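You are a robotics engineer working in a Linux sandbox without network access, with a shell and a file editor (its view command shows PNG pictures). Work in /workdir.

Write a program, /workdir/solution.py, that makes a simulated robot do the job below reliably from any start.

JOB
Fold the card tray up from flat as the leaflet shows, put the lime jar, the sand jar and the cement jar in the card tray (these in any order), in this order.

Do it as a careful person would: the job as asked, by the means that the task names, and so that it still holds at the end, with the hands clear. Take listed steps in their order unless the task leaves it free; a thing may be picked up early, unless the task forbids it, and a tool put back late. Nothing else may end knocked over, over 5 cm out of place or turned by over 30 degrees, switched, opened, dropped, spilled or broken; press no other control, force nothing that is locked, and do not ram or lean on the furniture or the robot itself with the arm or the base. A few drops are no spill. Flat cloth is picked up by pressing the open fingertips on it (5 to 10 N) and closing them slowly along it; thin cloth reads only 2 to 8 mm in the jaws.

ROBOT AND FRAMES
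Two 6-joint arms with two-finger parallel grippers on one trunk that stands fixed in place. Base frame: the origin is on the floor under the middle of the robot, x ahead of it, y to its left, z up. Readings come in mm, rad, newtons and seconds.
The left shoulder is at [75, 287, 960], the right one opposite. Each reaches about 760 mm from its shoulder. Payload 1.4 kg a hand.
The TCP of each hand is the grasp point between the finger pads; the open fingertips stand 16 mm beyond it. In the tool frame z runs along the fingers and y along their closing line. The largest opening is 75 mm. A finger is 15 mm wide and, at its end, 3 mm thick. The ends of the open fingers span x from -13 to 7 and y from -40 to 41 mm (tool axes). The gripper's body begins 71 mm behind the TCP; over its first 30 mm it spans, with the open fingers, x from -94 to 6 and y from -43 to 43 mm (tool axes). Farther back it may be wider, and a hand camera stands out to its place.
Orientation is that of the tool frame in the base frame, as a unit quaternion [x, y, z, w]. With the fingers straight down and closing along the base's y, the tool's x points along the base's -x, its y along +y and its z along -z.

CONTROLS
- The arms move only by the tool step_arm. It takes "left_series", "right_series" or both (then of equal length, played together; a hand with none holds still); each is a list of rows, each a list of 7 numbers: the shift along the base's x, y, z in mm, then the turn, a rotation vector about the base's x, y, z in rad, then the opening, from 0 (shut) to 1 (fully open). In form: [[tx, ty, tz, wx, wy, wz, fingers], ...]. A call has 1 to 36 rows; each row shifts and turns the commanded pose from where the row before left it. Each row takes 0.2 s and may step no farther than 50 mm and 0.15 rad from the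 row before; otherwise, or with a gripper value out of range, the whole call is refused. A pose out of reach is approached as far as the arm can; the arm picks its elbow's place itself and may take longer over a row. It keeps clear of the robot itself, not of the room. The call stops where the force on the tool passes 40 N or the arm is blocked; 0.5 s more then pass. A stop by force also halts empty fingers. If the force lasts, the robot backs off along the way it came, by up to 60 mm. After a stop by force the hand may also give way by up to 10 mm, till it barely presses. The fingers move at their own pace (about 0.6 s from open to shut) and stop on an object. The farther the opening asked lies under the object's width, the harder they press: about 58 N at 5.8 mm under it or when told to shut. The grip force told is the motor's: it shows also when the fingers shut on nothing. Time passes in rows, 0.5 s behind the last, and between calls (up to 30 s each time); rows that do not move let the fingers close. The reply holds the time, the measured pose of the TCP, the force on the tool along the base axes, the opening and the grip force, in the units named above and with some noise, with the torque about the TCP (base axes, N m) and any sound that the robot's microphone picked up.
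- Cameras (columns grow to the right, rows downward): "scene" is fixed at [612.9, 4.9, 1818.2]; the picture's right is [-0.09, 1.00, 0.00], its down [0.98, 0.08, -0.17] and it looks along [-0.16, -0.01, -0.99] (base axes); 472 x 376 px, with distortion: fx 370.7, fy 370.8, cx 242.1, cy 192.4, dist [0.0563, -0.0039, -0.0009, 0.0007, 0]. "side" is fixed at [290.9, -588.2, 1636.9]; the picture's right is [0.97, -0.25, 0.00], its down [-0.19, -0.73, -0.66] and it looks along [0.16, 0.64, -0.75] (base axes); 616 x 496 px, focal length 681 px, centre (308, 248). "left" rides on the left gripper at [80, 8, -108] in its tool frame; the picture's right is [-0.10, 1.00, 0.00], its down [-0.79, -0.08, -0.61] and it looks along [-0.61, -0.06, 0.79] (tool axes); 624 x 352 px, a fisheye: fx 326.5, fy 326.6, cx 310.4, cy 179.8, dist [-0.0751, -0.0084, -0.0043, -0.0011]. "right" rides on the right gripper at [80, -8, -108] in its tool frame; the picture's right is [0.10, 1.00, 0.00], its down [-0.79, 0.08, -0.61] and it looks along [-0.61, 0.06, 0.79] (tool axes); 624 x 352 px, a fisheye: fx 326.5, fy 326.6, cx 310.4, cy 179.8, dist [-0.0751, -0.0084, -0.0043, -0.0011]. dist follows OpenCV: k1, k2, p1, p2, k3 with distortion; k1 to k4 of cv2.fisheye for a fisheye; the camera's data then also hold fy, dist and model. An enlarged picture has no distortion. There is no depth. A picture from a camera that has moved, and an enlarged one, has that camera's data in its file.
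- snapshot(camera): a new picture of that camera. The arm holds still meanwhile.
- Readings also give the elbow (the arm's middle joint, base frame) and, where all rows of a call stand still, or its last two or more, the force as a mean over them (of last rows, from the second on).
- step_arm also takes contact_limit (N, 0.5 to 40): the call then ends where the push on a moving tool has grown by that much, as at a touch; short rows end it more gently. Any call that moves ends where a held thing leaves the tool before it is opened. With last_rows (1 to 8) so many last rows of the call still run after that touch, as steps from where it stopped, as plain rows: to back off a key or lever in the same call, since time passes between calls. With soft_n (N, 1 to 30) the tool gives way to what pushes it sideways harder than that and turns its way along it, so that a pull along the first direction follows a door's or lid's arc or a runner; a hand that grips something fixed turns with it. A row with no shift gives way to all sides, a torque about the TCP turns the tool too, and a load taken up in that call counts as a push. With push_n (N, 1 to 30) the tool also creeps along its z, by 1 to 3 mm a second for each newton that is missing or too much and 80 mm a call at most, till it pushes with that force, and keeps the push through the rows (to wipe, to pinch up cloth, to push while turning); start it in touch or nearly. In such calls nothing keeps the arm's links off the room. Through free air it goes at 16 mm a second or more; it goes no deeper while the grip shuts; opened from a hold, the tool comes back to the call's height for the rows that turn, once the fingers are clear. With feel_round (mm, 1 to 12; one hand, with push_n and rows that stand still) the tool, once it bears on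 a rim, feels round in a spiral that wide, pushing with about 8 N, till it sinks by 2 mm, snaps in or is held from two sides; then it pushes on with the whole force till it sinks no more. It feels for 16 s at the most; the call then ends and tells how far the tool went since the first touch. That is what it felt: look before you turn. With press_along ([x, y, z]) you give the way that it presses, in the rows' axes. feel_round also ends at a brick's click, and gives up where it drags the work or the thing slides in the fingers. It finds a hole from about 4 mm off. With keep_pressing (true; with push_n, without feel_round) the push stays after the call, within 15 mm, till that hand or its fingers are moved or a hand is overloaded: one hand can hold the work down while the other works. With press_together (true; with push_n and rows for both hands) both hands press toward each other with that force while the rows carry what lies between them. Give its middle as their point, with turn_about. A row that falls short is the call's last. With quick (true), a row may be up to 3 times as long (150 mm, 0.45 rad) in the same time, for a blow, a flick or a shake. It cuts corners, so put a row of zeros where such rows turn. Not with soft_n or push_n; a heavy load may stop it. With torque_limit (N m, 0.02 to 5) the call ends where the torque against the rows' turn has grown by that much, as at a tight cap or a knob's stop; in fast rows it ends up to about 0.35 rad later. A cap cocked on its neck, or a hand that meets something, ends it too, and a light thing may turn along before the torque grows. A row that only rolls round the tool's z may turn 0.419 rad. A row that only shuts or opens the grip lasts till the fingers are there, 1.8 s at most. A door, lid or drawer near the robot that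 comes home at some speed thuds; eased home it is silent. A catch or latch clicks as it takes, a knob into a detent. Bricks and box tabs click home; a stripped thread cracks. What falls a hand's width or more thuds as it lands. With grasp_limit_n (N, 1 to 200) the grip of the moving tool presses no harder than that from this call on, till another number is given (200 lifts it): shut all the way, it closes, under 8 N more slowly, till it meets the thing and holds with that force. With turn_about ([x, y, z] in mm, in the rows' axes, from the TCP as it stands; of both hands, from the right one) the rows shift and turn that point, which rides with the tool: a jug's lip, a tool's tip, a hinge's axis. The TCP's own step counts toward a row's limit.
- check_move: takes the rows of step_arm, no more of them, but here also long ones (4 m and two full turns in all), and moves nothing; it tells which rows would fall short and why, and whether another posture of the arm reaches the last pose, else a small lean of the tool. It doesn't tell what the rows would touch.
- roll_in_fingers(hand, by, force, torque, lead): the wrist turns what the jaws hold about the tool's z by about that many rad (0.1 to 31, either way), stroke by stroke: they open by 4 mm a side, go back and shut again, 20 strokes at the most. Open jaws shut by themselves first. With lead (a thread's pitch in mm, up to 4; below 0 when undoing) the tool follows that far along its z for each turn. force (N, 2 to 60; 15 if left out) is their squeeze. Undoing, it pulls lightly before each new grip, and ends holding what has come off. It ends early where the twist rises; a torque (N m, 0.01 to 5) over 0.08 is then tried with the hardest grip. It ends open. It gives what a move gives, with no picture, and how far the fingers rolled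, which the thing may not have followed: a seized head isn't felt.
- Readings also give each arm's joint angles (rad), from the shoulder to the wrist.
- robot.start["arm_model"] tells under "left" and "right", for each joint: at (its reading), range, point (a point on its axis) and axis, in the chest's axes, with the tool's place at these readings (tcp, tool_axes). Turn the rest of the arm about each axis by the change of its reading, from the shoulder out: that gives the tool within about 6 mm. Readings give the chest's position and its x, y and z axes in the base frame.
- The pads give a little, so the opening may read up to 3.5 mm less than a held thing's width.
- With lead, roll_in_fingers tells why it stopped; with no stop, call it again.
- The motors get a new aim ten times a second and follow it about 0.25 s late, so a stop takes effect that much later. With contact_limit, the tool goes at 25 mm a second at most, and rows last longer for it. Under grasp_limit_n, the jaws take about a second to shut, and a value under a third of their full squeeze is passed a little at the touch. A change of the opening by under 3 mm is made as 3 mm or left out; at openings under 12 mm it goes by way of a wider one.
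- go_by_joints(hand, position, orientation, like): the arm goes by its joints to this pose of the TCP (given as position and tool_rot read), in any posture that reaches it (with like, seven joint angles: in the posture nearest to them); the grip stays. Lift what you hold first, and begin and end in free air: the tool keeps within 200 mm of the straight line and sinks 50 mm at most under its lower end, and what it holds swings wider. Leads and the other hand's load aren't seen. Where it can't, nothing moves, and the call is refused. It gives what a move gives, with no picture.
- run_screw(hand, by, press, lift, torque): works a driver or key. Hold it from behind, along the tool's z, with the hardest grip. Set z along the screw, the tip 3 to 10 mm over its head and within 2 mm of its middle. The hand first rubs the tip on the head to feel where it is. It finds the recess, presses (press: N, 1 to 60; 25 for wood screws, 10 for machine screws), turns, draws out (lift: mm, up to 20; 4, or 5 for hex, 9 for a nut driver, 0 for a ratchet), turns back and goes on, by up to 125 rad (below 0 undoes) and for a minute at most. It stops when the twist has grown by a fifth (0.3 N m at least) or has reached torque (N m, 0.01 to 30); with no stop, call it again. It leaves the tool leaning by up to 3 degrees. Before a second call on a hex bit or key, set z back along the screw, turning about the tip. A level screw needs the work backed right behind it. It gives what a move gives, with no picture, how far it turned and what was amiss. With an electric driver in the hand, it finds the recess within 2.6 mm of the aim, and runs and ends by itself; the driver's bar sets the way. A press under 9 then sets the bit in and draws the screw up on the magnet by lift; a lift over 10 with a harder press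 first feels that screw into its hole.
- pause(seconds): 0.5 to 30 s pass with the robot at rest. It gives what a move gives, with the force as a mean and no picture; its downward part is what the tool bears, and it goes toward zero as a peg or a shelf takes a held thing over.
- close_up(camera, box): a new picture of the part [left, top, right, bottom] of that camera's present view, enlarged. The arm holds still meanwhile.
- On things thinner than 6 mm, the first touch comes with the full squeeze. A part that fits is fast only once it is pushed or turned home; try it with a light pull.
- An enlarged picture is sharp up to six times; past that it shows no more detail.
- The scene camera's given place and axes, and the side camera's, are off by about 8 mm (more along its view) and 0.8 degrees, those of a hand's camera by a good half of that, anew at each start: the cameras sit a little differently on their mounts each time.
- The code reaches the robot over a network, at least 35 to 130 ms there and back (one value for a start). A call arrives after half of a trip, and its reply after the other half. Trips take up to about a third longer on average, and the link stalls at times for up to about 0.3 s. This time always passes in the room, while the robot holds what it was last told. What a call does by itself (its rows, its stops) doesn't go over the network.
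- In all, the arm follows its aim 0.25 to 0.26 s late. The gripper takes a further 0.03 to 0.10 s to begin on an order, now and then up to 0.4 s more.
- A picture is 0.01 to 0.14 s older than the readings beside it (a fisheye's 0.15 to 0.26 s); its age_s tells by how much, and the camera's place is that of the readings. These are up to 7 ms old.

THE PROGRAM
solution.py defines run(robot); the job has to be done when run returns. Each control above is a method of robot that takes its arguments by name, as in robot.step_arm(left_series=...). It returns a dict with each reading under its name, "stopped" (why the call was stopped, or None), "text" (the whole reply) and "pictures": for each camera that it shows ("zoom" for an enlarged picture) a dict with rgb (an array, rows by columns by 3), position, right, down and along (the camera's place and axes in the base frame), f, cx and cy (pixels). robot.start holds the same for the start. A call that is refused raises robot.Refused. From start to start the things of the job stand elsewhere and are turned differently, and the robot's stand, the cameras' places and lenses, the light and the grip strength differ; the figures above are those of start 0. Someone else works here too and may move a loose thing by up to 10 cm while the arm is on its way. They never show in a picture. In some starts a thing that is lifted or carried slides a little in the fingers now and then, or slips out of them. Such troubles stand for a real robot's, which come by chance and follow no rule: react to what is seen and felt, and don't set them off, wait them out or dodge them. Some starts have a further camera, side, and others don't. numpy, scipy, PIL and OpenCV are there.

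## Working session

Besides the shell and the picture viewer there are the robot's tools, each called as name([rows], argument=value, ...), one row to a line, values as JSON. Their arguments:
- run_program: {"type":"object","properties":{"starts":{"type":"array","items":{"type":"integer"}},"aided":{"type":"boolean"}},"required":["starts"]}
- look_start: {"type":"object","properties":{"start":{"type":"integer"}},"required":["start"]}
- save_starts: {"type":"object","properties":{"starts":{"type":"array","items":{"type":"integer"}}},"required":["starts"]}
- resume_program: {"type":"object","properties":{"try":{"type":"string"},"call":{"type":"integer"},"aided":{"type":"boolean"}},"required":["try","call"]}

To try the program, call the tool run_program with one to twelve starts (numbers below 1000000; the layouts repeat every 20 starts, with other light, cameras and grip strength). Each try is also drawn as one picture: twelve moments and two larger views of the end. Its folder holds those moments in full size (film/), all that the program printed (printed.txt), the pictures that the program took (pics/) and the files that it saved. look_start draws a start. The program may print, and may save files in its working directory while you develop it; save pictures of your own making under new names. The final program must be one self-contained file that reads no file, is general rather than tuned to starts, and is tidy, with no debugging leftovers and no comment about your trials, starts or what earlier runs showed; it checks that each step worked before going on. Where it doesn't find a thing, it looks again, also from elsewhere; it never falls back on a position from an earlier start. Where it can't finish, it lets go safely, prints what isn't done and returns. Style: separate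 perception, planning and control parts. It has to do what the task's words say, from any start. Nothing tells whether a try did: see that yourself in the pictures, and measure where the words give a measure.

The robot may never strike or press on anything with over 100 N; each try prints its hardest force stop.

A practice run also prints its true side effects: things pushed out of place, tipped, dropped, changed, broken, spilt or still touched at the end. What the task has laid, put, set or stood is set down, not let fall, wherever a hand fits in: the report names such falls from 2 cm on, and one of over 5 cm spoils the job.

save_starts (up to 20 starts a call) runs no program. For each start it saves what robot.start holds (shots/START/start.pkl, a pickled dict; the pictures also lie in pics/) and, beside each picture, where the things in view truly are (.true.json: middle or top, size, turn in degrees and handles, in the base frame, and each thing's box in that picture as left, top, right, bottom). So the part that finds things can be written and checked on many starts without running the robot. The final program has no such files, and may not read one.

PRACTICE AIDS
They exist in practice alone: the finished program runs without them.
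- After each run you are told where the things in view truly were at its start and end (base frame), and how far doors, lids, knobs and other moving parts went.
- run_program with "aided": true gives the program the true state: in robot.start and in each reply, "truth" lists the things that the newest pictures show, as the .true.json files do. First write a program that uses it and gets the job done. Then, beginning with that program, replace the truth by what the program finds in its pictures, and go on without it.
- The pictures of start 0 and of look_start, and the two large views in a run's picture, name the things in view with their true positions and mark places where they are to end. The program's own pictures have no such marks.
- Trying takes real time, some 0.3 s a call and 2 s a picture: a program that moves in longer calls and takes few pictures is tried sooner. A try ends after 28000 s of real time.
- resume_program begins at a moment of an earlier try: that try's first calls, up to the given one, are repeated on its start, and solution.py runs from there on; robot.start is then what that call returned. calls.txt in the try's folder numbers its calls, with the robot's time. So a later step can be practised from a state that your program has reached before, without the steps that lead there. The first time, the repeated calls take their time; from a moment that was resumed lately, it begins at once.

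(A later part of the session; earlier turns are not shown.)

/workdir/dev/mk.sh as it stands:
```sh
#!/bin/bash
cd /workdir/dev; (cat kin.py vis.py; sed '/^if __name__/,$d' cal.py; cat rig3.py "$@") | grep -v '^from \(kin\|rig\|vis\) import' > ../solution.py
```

run_program(starts=[121,122,123,124,125,126,131,132,134,135], aided=true)

```text
start 121: the program ran to its end; ended at 761 s after 464 calls; force stops 1, the hardest at 40 N; side effects: none; picture: runs/086_start121/film.png
truly, at the start (base frame, mm): card tray middle [355.0, 174.0, 741.0], turned -85.0 degrees; lime jar middle [428.0, -204.0, 777.0], turned -68.0 degrees; card tray inside top [359.0, 174.0, 743.0], turned -85.0 degrees; sand jar middle [504.0, -174.0, 777.0], turned -68.0 degrees; cement jar middle [580.0, -144.0, 777.0], turned -68.0 degrees; card tray back wall middle [450.0, 182.0, 741.0], turned to 0.0 degrees (shut 90.0, open 0.0); card tray front wall middle [260.0, 165.0, 741.0], turned to 0.0 degrees (shut 90.0, open 0.0); card tray right outer wall middle [368.0, 37.0, 741.0], turned to 0.0 degrees (shut 90.0, open 0.0); card tray left outer wall middle [342.0, 310.0, 741.0], turned to 0.0 degrees (shut 90.0, open 0.0); card tray right back ear middle [461.0, 48.0, 741.0], turned to 0.0 degrees (shut 90.0, open 0.0); card tray right front ear middle [274.0, 31.0, 741.0], turned to 0.0 degrees (shut 90.0, open 0.0); card tray right wall top middle [371.0, 4.0, 741.0], turned to 0.0 degrees (shut 90.0, open 0.0); card tray left back ear middle [436.0, 316.0, 741.0], turned to 0.0 degrees (shut 90.0, open 0.0); card tray left front ear middle [248.0, 299.0, 741.0], turned to 0.0 degrees (shut 90.0, open 0.0); card tray left wall top middle [339.0, 343.0, 741.0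], turned to 0.0 degrees (shut 90.0, open 0.0); card tray right inner wall middle [374.0, -27.0, 741.0], turned to 0.0 degrees (shut 90.0, open 0.0)
truly, at the end (base frame, mm): card tray middle [388.0, 60.0, 741.0], turned -90.0 degrees; lime jar middle [401.0, 54.0, 776.0], turned -23.0 degrees; card tray inside top [392.0, 60.0, 743.0], turned -90.0 degrees; sand jar middle [380.0, 106.0, 776.0], turned -24.0 degrees; cement jar middle [380.0, 8.0, 776.0], turned -23.0 degrees; card tray left wall top middle [389.0, 165.0, 800.0], turned to 83.2 degrees (shut 90.0, open 0.0); card tray left front ear middle [352.0, 165.0, 769.0], turned to 89.6 degrees (shut 90.0, open 0.0); card tray left outer wall middle [389.0, 168.0, 771.0], turned to 89.6 degrees (shut 90.0, open 0.0); card tray left inner wall middle [388.0, 161.0, 772.0], turned to 96.0 degrees (shut 90.0, open 0.0); card tray left back ear middle [426.0, 165.0, 770.0], turned to 89.6 degrees (shut 90.0, open 0.0); jar tray middle [504.0, -174.0, 745.0], turned -68.0 degrees; card tray right wall top middle [387.0, -45.0, 800.0], turned to 82.6 degrees (shut 90.0, open 0.0); card tray right front ear middle [351.0, -45.0, 769.0], turned to 89.6 degrees (shut 90.0, open 0.0); card tray right outer wall middle [387.0, -49.0, 771.0], turned to 89.6 degrees (shut 90.0, open 0.0)
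truly, parts that move: card tray back wall turns from 90 (shut) to 0 (open) degrees: 0 at the start, 0 to 153.3 on the way, 89.4 at the end; card tray front wall turns from 90 (shut) to 0 (open) degrees: 0 at the start, 0 to 128.8 on the way, 90.3 at the end; card tray right outer wall turns from 90 (shut) to 0 (open) degrees: 0 at the start, 0 to 91 on the way, 89.6 at the end; card tray left outer wall turns from 90 (shut) to 0 (open) degrees: 0 at the start, 0 to 90.4 on the way, 89.6 at the end; card tray right back ear turns from 90 (shut) to 0 (open) degrees: 0 at the start, -45.3 to 144.1 on the way, 89.6 at the end; card tray right front ear turns from 90 (shut) to 0 (open) degrees: 0 at the start, 0 to 148.9 on the way, 89.6 at the end; card tray right wall top turns from 90 (shut) to 0 (open) degrees: 0 at the start, 0 to 96.8 on the way, 82.6 at the end; card tray left back ear turns from 90 (shut) to 0 (open) degrees: 0 at the start, -45.3 to 148.1 on the way, 89.6 at the end

start 122: the program ran to its end; ended at 740 s after 447 calls; force stops 0; side effects: none; picture: runs/086_start122/film.png
truly, at the start (base frame, mm): card tray middle [315.0, 130.0, 741.0], turned -90.0 degrees; lime jar middle [488.0, -186.0, 777.0], turned 93.0 degrees; card tray inside top [319.0, 130.0, 743.0], turned -90.0 degrees; sand jar middle [406.0, -189.0, 777.0], turned 93.0 degrees; cement jar middle [324.0, -193.0, 777.0], turned 93.0 degrees; jar tray middle [406.0, -189.0, 745.0], turned 93.0 degrees; card tray front wall middle [219.0, 130.0, 741.0], turned to 0.0 degrees (shut 90.0, open 0.0); card tray back wall middle [411.0, 130.0, 741.0], turned to 0.0 degrees (shut 90.0, open 0.0); card tray right inner wall middle [315.0, -72.0, 741.0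], turned to 0.0 degrees (shut 90.0, open 0.0); card tray right outer wall middle [315.0, -8.0, 741.0], turned to 0.0 degrees (shut 90.0, open 0.0); card tray right wall top middle [315.0, -40.0, 741.0], turned to 0.0 degrees (shut 90.0, open 0.0); card tray left outer wall middle [315.0, 268.0, 741.0], turned to 0.0 degrees (shut 90.0, open 0.0); card tray right front ear middle [221.0, -5.0, 741.0], turned to 0.0 degrees (shut 90.0, open 0.0); card tray right back ear middle [409.0, -5.0, 741.0], turned to 0.0 degrees (shut 90.0, open 0.0); card tray left front ear middle [221.0, 265.0, 741.0], turned to 0.0 degrees (shut 90.0, open 0.0); card tray left back ear middle [409.0, 265.0, 741.0], turned to 0.0 degrees (shut 90.0, open 0.0)
truly, at the end (base frame, mm): card tray middle [392.0, 63.0, 741.0], turned -91.0 degrees; lime jar middle [384.0, 12.0, 776.0], turned 137.0 degrees; card tray inside top [396.0, 63.0, 743.0], turned -91.0 degrees; sand jar middle [386.0, 108.0, 776.0], turned 136.0 degrees; cement jar middle [405.0, 60.0, 776.0], turned 138.0 degrees; jar tray middle [406.0, -189.0, 745.0], turned 93.0 degrees; card tray left wall top middle [394.0, 168.0, 800.0], turned to 83.1 degrees (shut 90.0, open 0.0); card tray left front ear middle [357.0, 169.0, 769.0], turned to 89.6 degrees (shut 90.0, open 0.0); card tray left outer wall middle [394.0, 172.0, 771.0], turned to 89.6 degrees (shut 90.0, open 0.0); card tray left inner wall middle [394.0, 164.0, 772.0], turned to 96.1 degrees (shut 90.0, open 0.0); card tray left back ear middle [431.0, 167.0, 770.0], turned to 89.6 degrees (shut 90.0, open 0.0); card tray right wall top middle [390.0, -42.0, 800.0], turned to 85.4 degrees (shut 90.0, open 0.0); card tray right front ear middle [353.0, -41.0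, 769.0], turned to 89.6 degrees (shut 90.0, open 0.0)
truly, parts that move: card tray front wall turns from 90 (shut) to 0 (open) degrees: 0 at the start, 0 to 131.6 on the way, 89.9 at the end; card tray back wall turns from 90 (shut) to 0 (open) degrees: 0 at the start, 0 to 154.1 on the way, 89.4 at the end; card tray right inner wall turns from 90 (shut) to 0 (open) degrees: 0 at the start, -0.1 to 95.6 on the way, 93.9 at the end; card tray right outer wall turns from 90 (shut) to 0 (open) degrees: 0 at the start, 0 to 91.2 on the way, 89.5 at the end; card tray right wall top turns from 90 (shut) to 0 (open) degrees: 0 at the start, -0.1 to 95.1 on the way, 85.4 at the end; card tray left outer wall turns from 90 (shut) to 0 (open) degrees: 0 at the start, 0 to 90.4 on the way, 89.6 at the end; card tray right front ear turns from 90 (shut) to 0 (open) degrees: 0 at the start, 0 to 144.6 on the way, 89.6 at the end; card tray right back ear turns from 90 (shut) to 0 (open) degrees: 0 at the start, -48.7 to 144.7 on the way, 89.6 at the end

start 123: the program ran to its end; ended at 757 s after 452 calls; force stops 0; side effects: none; picture: runs/086_start123/film.png
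truly, at the start (base frame, mm): card tray middle [415.0, 230.0, 741.0], turned -90.0 degrees; lime jar middle [515.0, -83.0, 777.0], turned 91.0 degrees; card tray inside top [419.0, 230.0, 743.0], turned -90.0 degrees; sand jar middle [433.0, -84.0, 777.0], turned 91.0 degrees; cement jar middle [351.0, -85.0, 777.0], turned 91.0 degrees; card tray right front ear middle [321.0, 95.0, 741.0], turned to 0.0 degrees (shut 90.0, open 0.0); card tray front wall middle [319.0, 230.0, 741.0], turned to 0.0 degrees (shut 90.0, open 0.0); card tray right outer wall middle [415.0, 92.0, 741.0], turned to 0.0 degrees (shut 90.0, open 0.0); card tray right wall top middle [415.0, 60.0, 741.0], turned to 0.0 degrees (shut 90.0, open 0.0); card tray right inner wall middle [415.0, 28.0, 741.0], turned to 0.0 degrees (shut 90.0, open 0.0); card tray left front ear middle [321.0, 365.0, 741.0], turned to 0.0 degrees (shut 90.0, open 0.0); card tray right back ear middle [509.0, 95.0, 741.0], turned to 0.0 degrees (shut 90.0, open 0.0); card tray back wall middle [511.0, 230.0, 741.0], turned to 0.0 degrees (shut 90.0, open 0.0); card tray left outer wall middle [415.0, 368.0, 741.0], turned to 0.0 degrees (shut 90.0, open 0.0); jar tray middle [433.0, -84.0, 745.0], turned 91.0 degrees; card tray left wall top middle [415.0, 400.0, 741.0], turned to 0.0 degrees (shut 90.0, open 0.0)
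truly, at the end (base frame, mm): card tray middle [386.0, 117.0, 741.0], turned -90.0 degrees; lime jar middle [378.0, 62.0, 776.0], turned 136.0 degrees; card tray inside top [390.0, 117.0, 743.0], turned -90.0 degrees; sand jar middle [402.0, 114.0, 776.0], turned 136.0 degrees; cement jar middle [380.0, 164.0, 776.0], turned 136.0 degrees; card tray left wall top middle [385.0, 223.0, 800.0], turned to 81.9 degrees (shut 90.0, open 0.0); card tray left front ear middle [349.0, 222.0, 769.0], turned to 89.6 degrees (shut 90.0, open 0.0); card tray left outer wall middle [385.0, 226.0, 771.0], turned to 89.6 degrees (shut 90.0, open 0.0); card tray left inner wall middle [385.0, 219.0, 772.0], turned to 97.3 degrees (shut 90.0, open 0.0); card tray left back ear middle [422.0, 223.0, 770.0], turned to 89.6 degrees (shut 90.0, open 0.0); card tray front wall middle [320.0, 117.0, 771.0], turned to 90.6 degrees (shut 90.0, open 0.0)
truly, parts that move: card tray right front ear turns from 90 (shut) to 0 (open) degrees: 0 at the start, 0 to 145.7 on the way, 89.6 at the end; card tray front wall turns from 90 (shut) to 0 (open) degrees: 0 at the start, 0 to 125.3 on the way, 90.6 at the end; card tray right outer wall turns from 90 (shut) to 0 (open) degrees: 0 at the start, 0 to 91.1 on the way, 89.5 at the end; card tray right wall top turns from 90 (shut) to 0 (open) degrees: 0 at the start, -0.1 to 84.8 on the way, 83.9 at the end; card tray right inner wall turns from 90 (shut) to 0 (open) degrees: 0 at the start, -0.1 to 101.3 on the way, 95.3 at the end; card tray left front ear turns from 90 (shut) to 0 (open) degrees: 0 at the start, 0 to 141.8 on the way, 89.6 at the end; card tray right back ear turns from 90 (shut) to 0 (open) degrees: 0 at the start, -41.2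 to 144.5 on the way, 89.6 at the end; card tray back wall turns from 90 (shut) to 0 (open) degrees: 0 at the start, 0 to 152.2 on the way, 89.4 at the end

start 124: the program ran to its end; ended at 752 s after 459 calls; force stops 2, the hardest at 40 N; side effects: none; picture: runs/086_start124/film.png
truly, at the start (base frame, mm): card tray middle [315.0, 130.0, 741.0], turned -90.0 degrees; lime jar middle [463.0, -250.0, 777.0], turned 79.0 degrees; card tray inside top [319.0, 130.0, 743.0], turned -90.0 degrees; sand jar middle [383.0, -234.0, 777.0], turned 79.0 degrees; cement jar middle [302.0, -219.0, 777.0], turned 79.0 degrees; card tray front wall middle [219.0, 130.0, 741.0], turned to 0.0 degrees (shut 90.0, open 0.0); card tray right front ear middle [221.0, -5.0, 741.0], turned to 0.0 degrees (shut 90.0, open 0.0); card tray right outer wall middle [315.0, -8.0, 741.0], turned to 0.0 degrees (shut 90.0, open 0.0); jar tray middle [383.0, -234.0, 745.0], turned 79.0 degrees; card tray right wall top middle [315.0, -40.0, 741.0], turned to 0.0 degrees (shut 90.0, open 0.0); card tray right inner wall middle [315.0, -72.0, 741.0], turned to 0.0 degrees (shut 90.0, open 0.0); card tray back wall middle [411.0, 130.0, 741.0], turned to 0.0 degrees (shut 90.0, open 0.0); card tray right back ear middle [409.0, -5.0, 741.0], turned to 0.0 degrees (shut 90.0, open 0.0); card tray left front ear middle [221.0, 265.0, 741.0], turned to 0.0 degrees (shut 90.0, open 0.0); card tray left outer wall middle [315.0, 268.0, 741.0], turned to 0.0 degrees (shut 90.0, open 0.0); card tray left wall top middle [315.0, 300.0, 741.0], turned to 0.0 degrees (shut 90.0, open 0.0)
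truly, at the end (base frame, mm): card tray middle [389.0, 62.0, 741.0], turned -91.0 degrees; lime jar middle [382.0, 16.0, 776.0], turned 126.0 degrees; card tray inside top [393.0, 62.0, 743.0], turned -91.0 degrees; sand jar middle [404.0, 65.0, 776.0], turned 124.0 degrees; cement jar middle [384.0, 115.0, 776.0], turned 124.0 degrees; jar tray middle [383.0, -234.0, 745.0], turned 79.0 degrees; card tray left wall top middle [392.0, 167.0, 800.0], turned to 81.2 degrees (shut 90.0, open 0.0); card tray left front ear middle [355.0, 168.0, 769.0], turned to 89.6 degrees (shut 90.0, open 0.0); card tray left outer wall middle [392.0, 170.0, 771.0], turned to 89.6 degrees (shut 90.0, open 0.0); card tray left inner wall middle [391.0, 163.0, 772.0], turned to 98.0 degrees (shut 90.0, open 0.0); card tray left back ear middle [429.0, 166.0, 770.0], turned to 89.6 degrees (shut 90.0, open 0.0); card tray right wall top middle [387.0, -43.0, 800.0], turned to 80.8 degrees (shut 90.0, open 0.0); card tray right front ear middle [350.0, -43.0, 769.0], turned to 89.6 degrees (shut 90.0, open 0.0); card tray right outer wall middle [387.0, -47.0, 771.0], turned to 89.6 degrees (shut 90.0, open 0.0)
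truly, parts that move: card tray front wall turns from 90 (shut) to 0 (open) degrees: 0 at the start, 0 to 133.1 on the way, 89.6 at the end; card tray right front ear turns from 90 (shut) to 0 (open) degrees: 0 at the start, 0 to 146.6 on the way, 89.6 at the end; card tray right outer wall turns from 90 (shut) to 0 (open) degrees: 0 at the start, 0 to 91.1 on the way, 89.6 at the end; card tray right wall top turns from 90 (shut) to 0 (open) degrees: 0 at the start, -0.1 to 88.4 on the way, 80.8 at the end; card tray right inner wall turns from 90 (shut) to 0 (open) degrees: 0 at the start, -0.1 to 100.2 on the way, 98.4 at the end; card tray back wall turns from 90 (shut) to 0 (open) degrees: 0 at the start, 0 to 153.9 on the way, 89.3 at the end; card tray right back ear turns from 90 (shut) to 0 (open) degrees: 0 at the start, -47.5 to 147.2 on the way, 89.6 at the end; card tray left front ear turns from 90 (shut) to 0 (open) degrees: 0 at the start, -0.1 to 145 on the way, 89.6 at the end

start 125: the program ran to its end; ended at 762 s after 460 calls; force stops 0; side effects: none; picture: runs/086_start125/film.png
truly, at the start (base frame, mm): card tray middle [365.0, 230.0, 741.0], turned -90.0 degrees; lime jar middle [537.0, -98.0, 777.0], turned 82.0 degrees; card tray inside top [369.0, 230.0, 743.0], turned -90.0 degrees; sand jar middle [456.0, -86.0, 777.0], turned 82.0 degrees; cement jar middle [375.0, -74.0, 777.0], turned 82.0 degrees; card tray front wall middle [269.0, 230.0, 741.0], turned to 0.0 degrees (shut 90.0, open 0.0); card tray left outer wall middle [365.0, 368.0, 741.0], turned to 0.0 degrees (shut 90.0, open 0.0); card tray back wall middle [461.0, 230.0, 741.0], turned to 0.0 degrees (shut 90.0, open 0.0); card tray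 left wall top middle [365.0, 400.0, 741.0], turned to 0.0 degrees (shut 90.0, open 0.0); card tray left front ear middle [271.0, 365.0, 741.0], turned to 0.0 degrees (shut 90.0, open 0.0); card tray left back ear middle [459.0, 365.0, 741.0], turned to 0.0 degrees (shut 90.0, open 0.0); card tray left inner wall middle [365.0, 432.0, 741.0], turned to 0.0 degrees (shut 90.0, open 0.0); card tray right outer wall middle [365.0, 92.0, 741.0], turned to 0.0 degrees (shut 90.0, open 0.0); card tray right front ear middle [271.0, 95.0, 741.0], turned to 0.0 degrees (shut 90.0, open 0.0); card tray right back ear middle [459.0, 95.0, 741.0], turned to 0.0 degrees (shut 90.0, open 0.0); card tray right wall top middle [365.0, 60.0, 741.0], turned to 0.0 degrees (shut 90.0, open 0.0)
truly, at the end (base frame, mm): card tray middle [388.0, 122.0, 741.0], turned -90.0 degrees; lime jar middle [381.0, 69.0, 776.0], turned 127.0 degrees; card tray inside top [392.0, 122.0, 743.0], turned -90.0 degrees; sand jar middle [404.0, 119.0, 776.0], turned 128.0 degrees; cement jar middle [383.0, 170.0, 776.0], turned 128.0 degrees; card tray left wall top middle [388.0, 227.0, 800.0], turned to 82.7 degrees (shut 90.0, open 0.0); card tray left front ear middle [352.0, 228.0, 769.0], turned to 89.6 degrees (shut 90.0, open 0.0); card tray left outer wall middle [388.0, 231.0, 771.0], turned to 89.6 degrees (shut 90.0, open 0.0); card tray left inner wall middle [388.0, 224.0, 772.0], turned to 96.6 degrees (shut 90.0, open 0.0); card tray left back ear middle [425.0, 227.0, 770.0], turned to 89.6 degrees (shut 90.0, open 0.0); card tray front wall middle [321.0, 123.0, 771.0], turned to 90.7 degrees (shut 90.0, open 0.0)
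truly, parts that move: card tray front wall turns from 90 (shut) to 0 (open) degrees: 0 at the start, 0 to 134.6 on the way, 90.7 at the end; card tray left outer wall turns from 90 (shut) to 0 (open) degrees: 0 at the start, 0 to 90.4 on the way, 89.6 at the end; card tray back wall turns from 90 (shut) to 0 (open) degrees: 0 at the start, 0 to 151.2 on the way, 89.4 at the end; card tray left wall top turns from 90 (shut) to 0 (open) degrees: 0 at the start, 0 to 96 on the way, 82.7 at the end; card tray left front ear turns from 90 (shut) to 0 (open) degrees: 0 at the start, -0.5 to 141.5 on the way, 89.6 at the end; card tray left back ear turns from 90 (shut) to 0 (open) degrees: 0 at the start, -37.7 to 145.5 on the way, 89.6 at the end; card tray left inner wall turns from 90 (shut) to 0 (open) degrees: 0 at the start, -0.1 to 109.5 on the way, 96.6 at the end; card tray right outer wall turns from 90 (shut) to 0 (open) degrees: 0 at the start, 0 to 91.3 on the way, 89.6 at the end

start 126: the program ran to its end; ended at 784 s after 468 calls; force stops 2, the hardest at 40 N; side effects: none; picture: runs/086_start126/film.png
truly, at the start (base frame, mm): card tray middle [395.0, 126.0, 741.0], turned -88.0 degrees; lime jar middle [486.0, -180.0, 777.0], turned -92.0 degrees; card tray inside top [399.0, 126.0, 743.0], turned -88.0 degrees; sand jar middle [568.0, -183.0, 777.0], turned -92.0 degrees; cement jar middle [650.0, -186.0, 777.0], turned -92.0 degrees; card tray front wall middle [300.0, 123.0, 741.0], turned to 0.0 degrees (shut 90.0, open 0.0); card tray right front ear middle [305.0, -12.0, 741.0], turned to 0.0 degrees (shut 90.0, open 0.0); card tray right outer wall middle [399.0, -12.0, 741.0], turned to 0.0 degrees (shut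 90.0, open 0.0); card tray left front ear middle [298.0, 258.0, 741.0], turned to 0.0 degrees (shut 90.0, open 0.0); card tray right wall top middle [400.0, -44.0, 741.0], turned to 0.0 degrees (shut 90.0, open 0.0); card tray back wall middle [491.0, 128.0, 741.0], turned to 0.0 degrees (shut 90.0, open 0.0); card tray left outer wall middle [392.0, 263.0, 741.0], turned to 0.0 degrees (shut 90.0, open 0.0); card tray right inner wall middle [401.0, -76.0, 741.0], turned to 0.0 degrees (shut 90.0, open 0.0); card tray right back ear middle [493.0, -7.0, 741.0], turned to 0.0 degrees (shut 90.0, open 0.0); card tray left wall top middle [391.0, 295.0, 741.0], turned to 0.0 degrees (shut 90.0, open 0.0); card tray left back ear middle [486.0, 263.0, 741.0], turned to 0.0 degrees (shut 90.0, open 0.0)
truly, at the end (base frame, mm): card tray middle [388.0, 58.0, 741.0], turned -89.0 degrees; lime jar middle [383.0, 107.0, 776.0], turned -47.0 degrees; card tray inside top [392.0, 58.0, 743.0], turned -89.0 degrees; sand jar middle [406.0, 60.0, 776.0], turned -46.0 degrees; cement jar middle [385.0, 6.0, 776.0], turned -2.0 degrees; card tray left wall top middle [387.0, 163.0, 800.0], turned to 81.7 degrees (shut 90.0, open 0.0); card tray left front ear middle [350.0, 162.0, 769.0], turned to 89.6 degrees (shut 90.0, open 0.0); card tray left outer wall middle [387.0, 166.0, 771.0], turned to 89.6 degrees (shut 90.0, open 0.0); card tray left inner wall middle [387.0, 159.0, 772.0], turned to 97.5 degrees (shut 90.0, open 0.0); card tray left back ear middle [424.0, 163.0, 770.0], turned to 89.6 degrees (shut 90.0, open 0.0); card tray right wall top middle [389.0, -47.0, 800.0], turned to 81.4 degrees (shut 90.0, open 0.0); card tray right front ear middle [353.0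, -48.0, 769.0], turned to 89.6 degrees (shut 90.0, open 0.0); card tray right outer wall middle [389.0, -51.0, 771.0], turned to 89.6 degrees (shut 90.0, open 0.0)
truly, parts that move: card tray front wall turns from 90 (shut) to 0 (open) degrees: 0 at the start, 0 to 128.3 on the way, 90.5 at the end; card tray right front ear turns from 90 (shut) to 0 (open) degrees: 0 at the start, 0 to 146.6 on the way, 89.6 at the end; card tray right outer wall turns from 90 (shut) to 0 (open) degrees: 0 at the start, 0 to 91.2 on the way, 89.6 at the end; card tray left front ear turns from 90 (shut) to 0 (open) degrees: 0 at the start, 0 to 143.6 on the way, 89.6 at the end; card tray right wall top turns from 90 (shut) to 0 (open) degrees: 0 at the start, 0 to 82 on the way, 81.4 at the end; card tray back wall turns from 90 (shut) to 0 (open) degrees: 0 at the start, 0 to 153.5 on the way, 89.3 at the end; card tray left outer wall turns from 90 (shut) to 0 (open) degrees: 0 at the start, 0 to 90.4 on the way, 89.6 at the end; card tray right inner wall turns from 90 (shut) to 0 (open) degrees: 0 at the start, -0.2 to 112 on the way, 97.8 at the end

start 131: the program ran to its end; ended at 819 s after 474 calls; force stops 2, the hardest at 40 N; side effects: none; picture: runs/086_start131/film.png
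truly, at the start (base frame, mm): card tray middle [465.0, 130.0, 741.0], turned -90.0 degrees; lime jar middle [606.0, -122.0, 777.0], turned -166.0 degrees; card tray inside top [469.0, 130.0, 743.0], turned -90.0 degrees; sand jar middle [626.0, -201.0, 777.0], turned -166.0 degrees; cement jar middle [646.0, -280.0, 777.0], turned -166.0 degrees; card tray front wall middle [369.0, 130.0, 741.0], turned to 0.0 degrees (shut 90.0, open 0.0); card tray right front ear middle [371.0, -5.0, 741.0], turned to 0.0 degrees (shut 90.0, open 0.0); card tray right outer wall middle [465.0, -8.0, 741.0], turned to 0.0 degrees (shut 90.0, open 0.0); card tray left front ear middle [371.0, 265.0, 741.0], turned to 0.0 degrees (shut 90.0, open 0.0); card tray right wall top middle [465.0, -40.0, 741.0], turned to 0.0 degrees (shut 90.0, open 0.0); card tray right inner wall middle [465.0, -72.0, 741.0], turned to 0.0 degrees (shut 90.0, open 0.0); card tray left outer wall middle [465.0, 268.0, 741.0], turned to 0.0 degrees (shut 90.0, open 0.0); card tray back wall middle [561.0, 130.0, 741.0], turned to 0.0 degrees (shut 90.0, open 0.0); card tray right back ear middle [559.0, -5.0, 741.0], turned to 0.0 degrees (shut 90.0, open 0.0); card tray left wall top middle [465.0, 300.0, 741.0], turned to 0.0 degrees (shut 90.0, open 0.0); card tray left inner wall middle [465.0, 332.0, 741.0], turned to 0.0 degrees (shut 90.0, open 0.0)
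truly, at the end (base frame, mm): card tray middle [407.0, 55.0, 741.0], turned -91.0 degrees; lime jar middle [403.0, 103.0, 776.0], turned -120.0 degrees; card tray inside top [411.0, 55.0, 743.0], turned -91.0 degrees; sand jar middle [422.0, 51.0, 776.0], turned -120.0 degrees; cement jar middle [401.0, 3.0, 776.0], turned -75.0 degrees; card tray left wall top middle [408.0, 160.0, 800.0], turned to 82.0 degrees (shut 90.0, open 0.0); card tray left front ear middle [372.0, 160.0, 769.0], turned to 89.6 degrees (shut 90.0, open 0.0); card tray left outer wall middle [409.0, 163.0, 771.0], turned to 89.6 degrees (shut 90.0, open 0.0); card tray left inner wall middle [408.0, 156.0, 772.0], turned to 97.2 degrees (shut 90.0, open 0.0); card tray left back ear middle [446.0, 160.0, 770.0], turned to 89.6 degrees (shut 90.0, open 0.0); card tray right wall top middle [406.0, -50.0, 800.0], turned to 81.5 degrees (shut 90.0, open 0.0); card tray right front ear middle [370.0, -50.0, 769.0], turned to 89.6 degrees (shut 90.0, open 0.0)
truly, parts that move: card tray front wall turns from 90 (shut) to 0 (open) degrees: 0 at the start, 0 to 121.1 on the way, 90.5 at the end; card tray right front ear turns from 90 (shut) to 0 (open) degrees: 0 at the start, 0 to 144.4 on the way, 89.6 at the end; card tray right outer wall turns from 90 (shut) to 0 (open) degrees: 0 at the start, 0 to 91.2 on the way, 89.6 at the end; card tray left front ear turns from 90 (shut) to 0 (open) degrees: 0 at the start, 0 to 145.3 on the way, 89.6 at the end; card tray right wall top turns from 90 (shut) to 0 (open) degrees: 0 at the start, -0.1 to 94 on the way, 81.5 at the end; card tray right inner wall turns from 90 (shut) to 0 (open) degrees: 0 at the start, -0.2 to 111.2 on the way,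 97.7 at the end; card tray left outer wall turns from 90 (shut) to 0 (open) degrees: 0 at the start, 0 to 90.4 on the way, 89.6 at the end; card tray back wall turns from 90 (shut) to 0 (open) degrees: 0 at the start, 0 to 152.7 on the way, 89.4 at the end

start 132: the program ran to its end; ended at 762 s after 451 calls; force stops 0; side effects: none; picture: runs/086_start132/film.png
truly, at the start (base frame, mm): card tray middle [415.0, 180.0, 741.0], turned -90.0 degrees; lime jar middle [579.0, -124.0, 777.0], turned 106.0 degrees; card tray inside top [419.0, 180.0, 743.0], turned -90.0 degrees; sand jar middle [500.0, -146.0, 777.0], turned 106.0 degrees; cement jar middle [421.0, -168.0, 777.0], turned 106.0 degrees; card tray front wall middle [319.0, 180.0, 741.0], turned to 0.0 degrees (shut 90.0, open 0.0); card tray right front ear middle [321.0, 45.0, 741.0], turned to 0.0 degrees (shut 90.0, open 0.0); card tray right outer wall middle [415.0, 42.0, 741.0], turned to 0.0 degrees (shut 90.0, open 0.0); card tray back wall middle [511.0, 180.0, 741.0], turned to 0.0 degrees (shut 90.0, open 0.0); card tray left front ear middle [321.0, 315.0, 741.0], turned to 0.0 degrees (shut 90.0, open 0.0); card tray left outer wall middle [415.0, 318.0, 741.0], turned to 0.0 degrees (shut 90.0, open 0.0); card tray right wall top middle [415.0, 10.0, 741.0], turned to 0.0 degrees (shut 90.0, open 0.0); card tray right back ear middle [509.0, 45.0, 741.0], turned to 0.0 degrees (shut 90.0, open 0.0); card tray right inner wall middle [415.0, -22.0, 741.0], turned to 0.0 degrees (shut 90.0, open 0.0); card tray left wall top middle [415.0, 350.0, 741.0], turned to 0.0 degrees (shut 90.0, open 0.0); card tray left back ear middle [509.0, 315.0, 741.0],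 turned to 0.0 degrees (shut 90.0, open 0.0)
truly, at the end (base frame, mm): card tray middle [391.0, 63.0, 741.0], turned -90.0 degrees; lime jar middle [388.0, 11.0, 776.0], turned 150.0 degrees; card tray inside top [395.0, 63.0, 743.0], turned -90.0 degrees; sand jar middle [405.0, 62.0, 776.0], turned 151.0 degrees; cement jar middle [384.0, 109.0, 776.0], turned 150.0 degrees; card tray left wall top middle [391.0, 168.0, 800.0], turned to 83.2 degrees (shut 90.0, open 0.0); card tray left front ear middle [354.0, 168.0, 769.0], turned to 89.6 degrees (shut 90.0, open 0.0); card tray left outer wall middle [391.0, 172.0, 771.0], turned to 89.6 degrees (shut 90.0, open 0.0); card tray left inner wall middle [391.0, 164.0, 772.0], turned to 96.1 degrees (shut 90.0, open 0.0); card tray left back ear middle [428.0, 168.0, 770.0], turned to 89.6 degrees (shut 90.0, open 0.0); jar tray middle [500.0, -146.0, 745.0], turned 106.0 degrees; card tray right wall top middle [391.0, -42.0, 800.0], turned to 87.0 degrees (shut 90.0, open 0.0); card tray right outer wall middle [391.0, -46.0, 771.0], turned to 89.5 degrees (shut 90.0, open 0.0)
truly, parts that move: card tray front wall turns from 90 (shut) to 0 (open) degrees: 0 at the start, 0 to 129.2 on the way, 90.4 at the end; card tray right front ear turns from 90 (shut) to 0 (open) degrees: 0 at the start, 0 to 147.1 on the way, 89.6 at the end; card tray right outer wall turns from 90 (shut) to 0 (open) degrees: 0 at the start, 0 to 90.9 on the way, 89.5 at the end; card tray back wall turns from 90 (shut) to 0 (open) degrees: 0 at the start, 0 to 152.9 on the way, 89.4 at the end; card tray left front ear turns from 90 (shut) to 0 (open) degrees: 0 at the start, 0 to 146.3 on the way, 89.6 at the end; card tray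 left outer wall turns from 90 (shut) to 0 (open) degrees: 0 at the start, 0 to 90.4 on the way, 89.6 at the end; card tray right wall top turns from 90 (shut) to 0 (open) degrees: 0 at the start, -0.2 to 98.4 on the way, 87 at the end; card tray right back ear turns from 90 (shut) to 0 (open) degrees: 0 at the start, -43.5 to 142 on the way, 89.6 at the end

start 134: the program ran to its end; ended at 881 s after 513 calls; force stops 1, the hardest at 40 N; side effects: none; picture: runs/086_start134/film.png
truly, at the start (base frame, mm): card tray middle [401.0, 73.0, 741.0], turned -84.0 degrees; lime jar middle [338.0, -217.0, 777.0], turned -101.0 degrees; card tray inside top [405.0, 74.0, 743.0], turned -84.0 degrees; sand jar middle [419.0, -233.0, 777.0], turned -101.0 degrees; cement jar middle [500.0, -249.0, 777.0], turned -101.0 degrees; card tray front wall middle [306.0, 63.0, 741.0], turned to 0.0 degrees (shut 90.0, open 0.0); jar tray middle [419.0, -233.0, 745.0], turned -101.0 degrees; card tray left front ear middle [293.0, 197.0, 741.0], turned to 0.0 degrees (shut 90.0, open 0.0); card tray right inner wall middle [423.0, -127.0, 741.0], turned to 0.0 degrees (shut 90.0, open 0.0); card tray left outer wall middle [387.0, 210.0, 741.0], turned to 0.0 degrees (shut 90.0, open 0.0); card tray right front ear middle [322.0, -71.0, 741.0], turned to 0.0 degrees (shut 90.0, open 0.0); card tray right wall top middle [419.0, -95.0, 741.0], turned to 0.0 degrees (shut 90.0, open 0.0); card tray left wall top middle [383.0, 242.0, 741.0], turned to 0.0 degrees (shut 90.0, open 0.0); card tray right outer wall middle [416.0, -63.0, 741.0], turned to 0.0 degrees (shut 90.0, open 0.0); card tray back wall middle [496.0, 84.0, 741.0], turned to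 0.0 degrees (shut 90.0, open 0.0); card tray left inner wall middle [380.0, 274.0, 741.0], turned to 0.0 degrees (shut 90.0, open 0.0)
truly, at the end (base frame, mm): card tray middle [386.0, 62.0, 741.0], turned -91.0 degrees; lime jar middle [381.0, 112.0, 776.0], turned -55.0 degrees; card tray inside top [390.0, 62.0, 743.0], turned -91.0 degrees; sand jar middle [378.0, 12.0, 776.0], turned -11.0 degrees; cement jar middle [401.0, 58.0, 776.0], turned -56.0 degrees; jar tray middle [424.0, -232.0, 745.0], turned -100.0 degrees; card tray left wall top middle [388.0, 168.0, 800.0], turned to 81.7 degrees (shut 90.0, open 0.0); card tray left front ear middle [351.0, 168.0, 769.0], turned to 89.6 degrees (shut 90.0, open 0.0); card tray left outer wall middle [388.0, 171.0, 771.0], turned to 89.6 degrees (shut 90.0, open 0.0); card tray left inner wall middle [388.0, 164.0, 772.0], turned to 97.5 degrees (shut 90.0, open 0.0); card tray left back ear middle [425.0, 167.0, 770.0], turned to 89.6 degrees (shut 90.0, open 0.0); card tray right wall top middle [384.0, -43.0, 800.0], turned to 80.4 degrees (shut 90.0, open 0.0); card tray right front ear middle [348.0, -42.0, 769.0], turned to 89.6 degrees (shut 90.0, open 0.0)
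truly, parts that move: card tray front wall turns from 90 (shut) to 0 (open) degrees: 0 at the start, 0 to 132.5 on the way, 90.2 at the end; card tray left front ear turns from 90 (shut) to 0 (open) degrees: 0 at the start, 0 to 141.5 on the way, 89.6 at the end; card tray right inner wall turns from 90 (shut) to 0 (open) degrees: 0 at the start, 0 to 101.9 on the way, 98.8 at the end; card tray left outer wall turns from 90 (shut) to 0 (open) degrees: 0 at the start, 0 to 90.4 on the way, 89.6 at the end; card tray right front ear turns from 90 (shut) to 0 (open) degrees: 0 at the start, 0 to 147.8 on the way, 89.6 at the end; card tray right wall top turns from 90 (shut) to 0 (open) degrees: 0 at the start, 0 to 80.7 on the way, 80.4 at the end; card tray left wall top turns from 90 (shut) to 0 (open) degrees: 0 at the start, 0 to 82.2 on the way, 81.7 at the end; card tray right outer wall turns from 90 (shut) to 0 (open) degrees: 0 at the start, 0 to 91.2 on the way, 89.6 at the end

start 135: the program ran to its end; ended at 721 s after 438 calls; force stops 0; side effects: none; picture: runs/086_start135/film.png
truly, at the start (base frame, mm): card tray middle [310.0, 75.0, 741.0], turned -86.0 degrees; lime jar middle [385.0, -271.0, 777.0], turned -69.0 degrees; card tray inside top [314.0, 76.0, 743.0], turned -86.0 degrees; sand jar middle [461.0, -242.0, 777.0], turned -69.0 degrees; cement jar middle [538.0, -212.0, 777.0], turned -69.0 degrees; card tray back wall middle [405.0, 82.0, 741.0], turned to 0.0 degrees (shut 90.0, open 0.0); card tray front wall middle [214.0, 69.0, 741.0], turned to 0.0 degrees (shut 90.0, open 0.0); card tray left outer wall middle [300.0, 213.0, 741.0], turned to 0.0 degrees (shut 90.0, open 0.0); card tray right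 outer wall middle [319.0, -62.0, 741.0], turned to 0.0 degrees (shut 90.0, open 0.0); card tray left back ear middle [394.0, 216.0, 741.0], turned to 0.0 degrees (shut 90.0, open 0.0); card tray right back ear middle [413.0, -52.0, 741.0], turned to 0.0 degrees (shut 90.0, open 0.0); card tray left wall top middle [298.0, 245.0, 741.0], turned to 0.0 degrees (shut 90.0, open 0.0); card tray left front ear middle [206.0, 203.0, 741.0], turned to 0.0 degrees (shut 90.0, open 0.0); card tray right wall top middle [322.0, -94.0, 741.0], turned to 0.0 degrees (shut 90.0, open 0.0); card tray right front ear middle [225.0, -66.0, 741.0], turned to 0.0 degrees (shut 90.0, open 0.0); card tray right inner wall middle [324.0, -126.0, 741.0], turned to 0.0 degrees (shut 90.0, open 0.0)
truly, at the end (base frame, mm): card tray middle [387.0, 59.0, 741.0], turned -90.0 degrees; lime jar middle [379.0, 9.0, 776.0], turned -24.0 degrees; card tray inside top [391.0, 59.0, 743.0], turned -90.0 degrees; sand jar middle [380.0, 110.0, 776.0], turned -24.0 degrees; cement jar middle [401.0, 59.0, 776.0], turned -24.0 degrees; jar tray middle [461.0, -242.0, 745.0], turned -69.0 degrees; card tray left wall top middle [387.0, 165.0, 800.0], turned to 83.3 degrees (shut 90.0, open 0.0); card tray left front ear middle [350.0, 165.0, 769.0], turned to 89.6 degrees (shut 90.0, open 0.0); card tray left outer wall middle [387.0, 168.0, 771.0], turned to 89.5 degrees (shut 90.0, open 0.0); card tray left inner wall middle [387.0, 161.0, 772.0], turned to 96.0 degrees (shut 90.0, open 0.0); card tray left back ear middle [424.0, 164.0, 770.0], turned to 89.6 degrees (shut 90.0, open 0.0); card tray right wall top middle [386.0, -46.0, 800.0], turned to 80.6 degrees (shut 90.0, open 0.0); card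 tray right front ear middle [350.0, -46.0, 769.0], turned to 89.6 degrees (shut 90.0, open 0.0); card tray right outer wall middle [386.0, -49.0, 771.0], turned to 89.6 degrees (shut 90.0, open 0.0)
truly, parts that move: card tray back wall turns from 90 (shut) to 0 (open) degrees: 0 at the start, 0 to 153.4 on the way, 89.4 at the end; card tray front wall turns from 90 (shut) to 0 (open) degrees: 0 at the start, 0 to 127.2 on the way, 90.1 at the end; card tray left outer wall turns from 90 (shut) to 0 (open) degrees: 0 at the start, -0.1 to 90.4 on the way, 89.5 at the end; card tray right outer wall turns from 90 (shut) to 0 (open) degrees: 0 at the start, 0 to 91.3 on the way, 89.6 at the end; card tray left back ear turns from 90 (shut) to 0 (open) degrees: 0 at the start, -45.7 to 147.6 on the way, 89.6 at the end; card tray right back ear turns from 90 (shut) to 0 (open) degrees: 0 at the start, -45.7 to 146.5 on the way, 89.6 at the end; card tray left wall top turns from 90 (shut) to 0 (open) degrees: 0 at the start, -0.1 to 97.4 on the way, 83.3 at the end; card tray left front ear turns from 90 (shut) to 0 (open) degrees: 0 at the start, 0 to 144.1 on the way, 89.6 at the end
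```

```bash
cd /workdir && ls && ls src && bash dev/o.sh 086 | tail -60
```

```text
__pycache__
dev
pics
runs
shots
solution.py
src
src_065
src_072
src_078
src_085
start0
tab.py
a_base.py
b_see.py
c_see2.py
d_plan.py
e_ctl.py
f_job.py
mk.sh
z_hooks.py
## 182 raising a wall: stopped in row 3 (left hand): the force on the tool passed its limit at 40 N (the readi
 STOP217 glide; [239 right end] STOP290 glide; STOP292 glide;  296 heard: click, click; [302 left end] L350 [-3.0, -3.5, -0.6] li=15/0; STOP356 glide;  360 heard: click, click; [367 the tray] 
P 378 [45,28,0,24] to [-6,50,3] 
P 407 [45,28,0,78] to [16,0,3] 
P 436 [45,28,0,77] to [-6,-50,3] L449 [-4.8, -6.0, -0.8] ; DONE 464 760.4
-- 086_start122
[0 the blank] [6 left arm] [47 right arm] [89 the table] spots [400,127] [350,143] [390,60]  [96 back wall] STOP139 glide; [162 front wall] STOP204 glide; [226 right end] STOP278 glide;  280 heard: click, click; [287 left end] L334 [-0.5, -4.3, -0.4] li=15/0; STOP338 glide; STOP340 glide;  344 heard: click, click; [351 the tray] 
P 362 [45,28,0,16] to [-6,50,3] 
P 392 [45,28,0,78] to [16,0,3] L404 [-2.2, -6.2, 0.0] ; 
P 421 [45,15,0,69] to [-6,-50,3] L433 [-1.5, -6.4, -0.0] ; DONE 447 739.6
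-- 086_start123
[0 the blank] [6 left arm] [48 right arm] [90 the table] spots [400,230] [361,247] [390,115]  [97 back wall] [164 front wall] [229 right end] STOP278 glide; STOP279 glide;  283 heard: click, click; STOP283 glide; [291 left end] STOP344 glide; STOP346 glide;  350 heard: click, click; [356 the tray] 
P 367 [45,28,0,17] to [-6,50,3] 
P 397 [45,28,0,17] to [16,0,3] 
P 426 [45,15,0,48] to [-6,-50,3] DONE 452 757.1
-- 086_start124
[0 the blank] [7 left arm] [50 right arm] [92 the table] spots [400,124] [350,130] [390,60]  [99 back wall] STOP128 force; 
## 128 raising a wall: stopped in row 4 (left hand): the force on the tool passed its limit at 40 N (the readi
 STOP150 glide; [174 front wall] STOP216 force; STOP217 glide; [240 right end] STOP294 glide;  295 heard: click, click; [301 left end] STOP354 glide;  356 heard: click, click; STOP356 glide; [364 the tray] 
P 376 [45,28,0,15] to [-6,50,3] 
P 404 [45,15,0,11] to [16,0,3] 
P 433 [45,15,0,108] to [-6,-50,3] DONE 459 751.4
-- 086_start125
[0 the blank] [6 left arm] [46 right arm] [89 the table] spots [400,230] [350,257] [390,125]  [96 back wall] STOP139 glide; [163 front wall] STOP207 glide; [230 right end] STOP284 glide;  288 heard: click, click; [295 left end] STOP350 glide;  354 heard: click, click; [361 the tray] 
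P 373 [45,28,0,15] to [-6,50,3] 
P 403 [45,28,0,15] to [16,0,3] 
P 432 [45,28,0,68] to [-6,-50,3] DONE 460 761.5
-- 086_start126
[0 the blank] [6 left arm] [48 right arm] [89 the table] spots [400,126] [350,151] [390,60]  [96 back wall] STOP103 force; 
## 103 raising a wall: stopped in row 4 (left hand): the force on the tool passed its limit at 40 N (the readi
 STOP149 glide; [172 front wall] STOP190 force; 
## 190 raising a wall: stopped in row 5 (left hand): the force on the tool passed its limit at 40 N (the readi
 STOP224 glide; [246 right end] STOP298 glide;  304 heard: click, click; [310 left end] STOP363 glide;  365 heard: click, click; [372 the tray] 
P 383 [45,28,0,16] to [-6,50,3] 
P 412 [45,28,0,16] to [16,0,3] 
P 440 [0,38,0,54] to [-6,-50,3] DONE 468 784.1
-- 086_start131
[0 the blank] [7 left arm] [48 right arm] [90 the table] spots [413,135] [413,130] [413,60]  [97 back wall] [174 front wall] STOP217 force; STOP218 glide; [240 right end] STOP294 glide; STOP296 glide; STOP300 force; STOP301 glide;  305 heard: click, click; [311 left end] STOP365 glide; STOP367 glide;  371 heard: click, click; [379 the tray] 
P 390 [45,38,0,11] to [-6,50,3] 
P 419 [45,38,0,11] to [16,0,3] L431 [-3.7, -5.6, 0.3] ; 
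P 448 [0,38,0,54] to [-6,-50,3] J 451 cement [655,-278,776] [-2.5 -5.1 -0.5]; J 454 cement [654,-280,776] [-3.1 -7.5 -0.8]; DONE 474 818.2
-- 086_start132
[0 the blank] [7 left arm] [52 right arm] [96 the table] spots [400,178] [359,182] [390,60]  [103 back wall] [170 front wall] STOP217 glide; [239 right end]  290 heard: click, click; [296 left end]  348 heard: click, click; [355 the tray] 
P 367 [45,28,0,22] to [-6,50,3] 
P 396 [45,15,0,16] to [16,0,3] 
P 425 [45,28,0,67] to [-6,-50,3] DONE 451 761.6
-- 086_start134
[0 the blank] [6 left arm] [51 right arm] [96 the table] spots [400,84] [350,130] [390,60]  [103 back wall] STOP148 glide; [172 front wall] STOP216 force; [239 right end] STOP289 glide;  293 heard: click, click; [299 left end] STOP352 glide; STOP353 glide; STOP357 glide;  361 heard: click, click; [367 the tray] 
P 379 [45,15,0,11] to [-6,50,3] L393 [-0.6, -6.5, -0.1] ; 
P 409 [45,15,0,11] to [16,0,3] STOP418 glide; 
## 418 moving the sand jar: stopped in row 6 (right hand): the held thing left the tool; the commanded pose is
 STOP419 glide; 
P 430 [45,15,0,91] to [16,0,3] L442 [-0.8, -6.8, -0.1] ; 
P 458 [0,50,0,7] to [348,-221,779] [0.14 0.   0.99] 
P 486 [45,28,0,78] to [-6,-50,3] L499 [-1.0, -7.4, -0.1] ; DONE 513 880.4
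-- 086_start135
[0 the blank] [7 left arm] [50 right arm] [92 the table] spots [400,93] [350,130] [390,60]  [100 back wall] STOP143 glide; [166 front wall] [220 right end] STOP270 glide;  272 heard: click, click; STOP272 glide; [279 left end]  335 heard: click, click; STOP335 glide; [343 the tray] 
P 354 [45,28,0,23] to [-6,50,3] 
P 384 [45,15,0,50] to [16,0,3] 
P 412 [45,15,0,108] to [-6,-50,3] DONE 438 720.5
```

```bash
cd /workdir && cat src/mk.sh && bash src/mk.sh final && wc solution.py && awk 'length>108{print FILENAME": "FNR": "$0}' src/[a-f]_*.py
```

```text
#!/bin/bash
# mk.sh final | mk.sh CHEAT STOP_AT TRIES
cd /workdir/src
if [ "$1" = final ]; then cat [a-f]_*.py > ../solution.py
else (cat [a-f]_*.py; echo "CHEAT=${1:-0}; STOP_AT=${2:-99}; TRIES=dict(tries=${3:-4})"; cat z_hooks.py) > ../solution.py; fi
python3 -m py_compile ../solution.py; python3 -m pyflakes ../solution.py 2>/dev/null | head
 1737  9401 80363 solution.py
src/a_base.py: 172:         return replace(self.folded({**flap_folds(sv, HOME), **ear_folds(sv, 90)}), closed=(*self.closed, sv))
src/d_plan.py: 171:         return [self.overview(), self.hover(45), self.clamp()[-1], wall_grip(self.su, 110).shifted(self.su * 12 * U)]
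src/d_plan.py: 195:         return [self.aim(self.LANDING + 3, width=width, press=np.interp(width, (50, 62), (press, self.press)))
src/d_plan.py: 291: FINGER = np.array([(x, 2.3 - z / 20, z) for z in range(16, -72, -4) for x in np.arange(7, z * 0.93 - 29, -4)])
src/d_plan.py: 320:         return mishaps.count(name) // 2, not in_tray(jar, tray), not stands(jar), norm(jar.pos - tray.frame.pos)
src/d_plan.py: 323:                 if not (name in set_down and stands(jar) and in_tray(jar, tray))], key=urgency, default=None)
src/d_plan.py: 383:         way = [entry.backed(75).placed(beyond), entry.placed(beyond), grasp.placed(beyond).shifted(lift * Z)]
```

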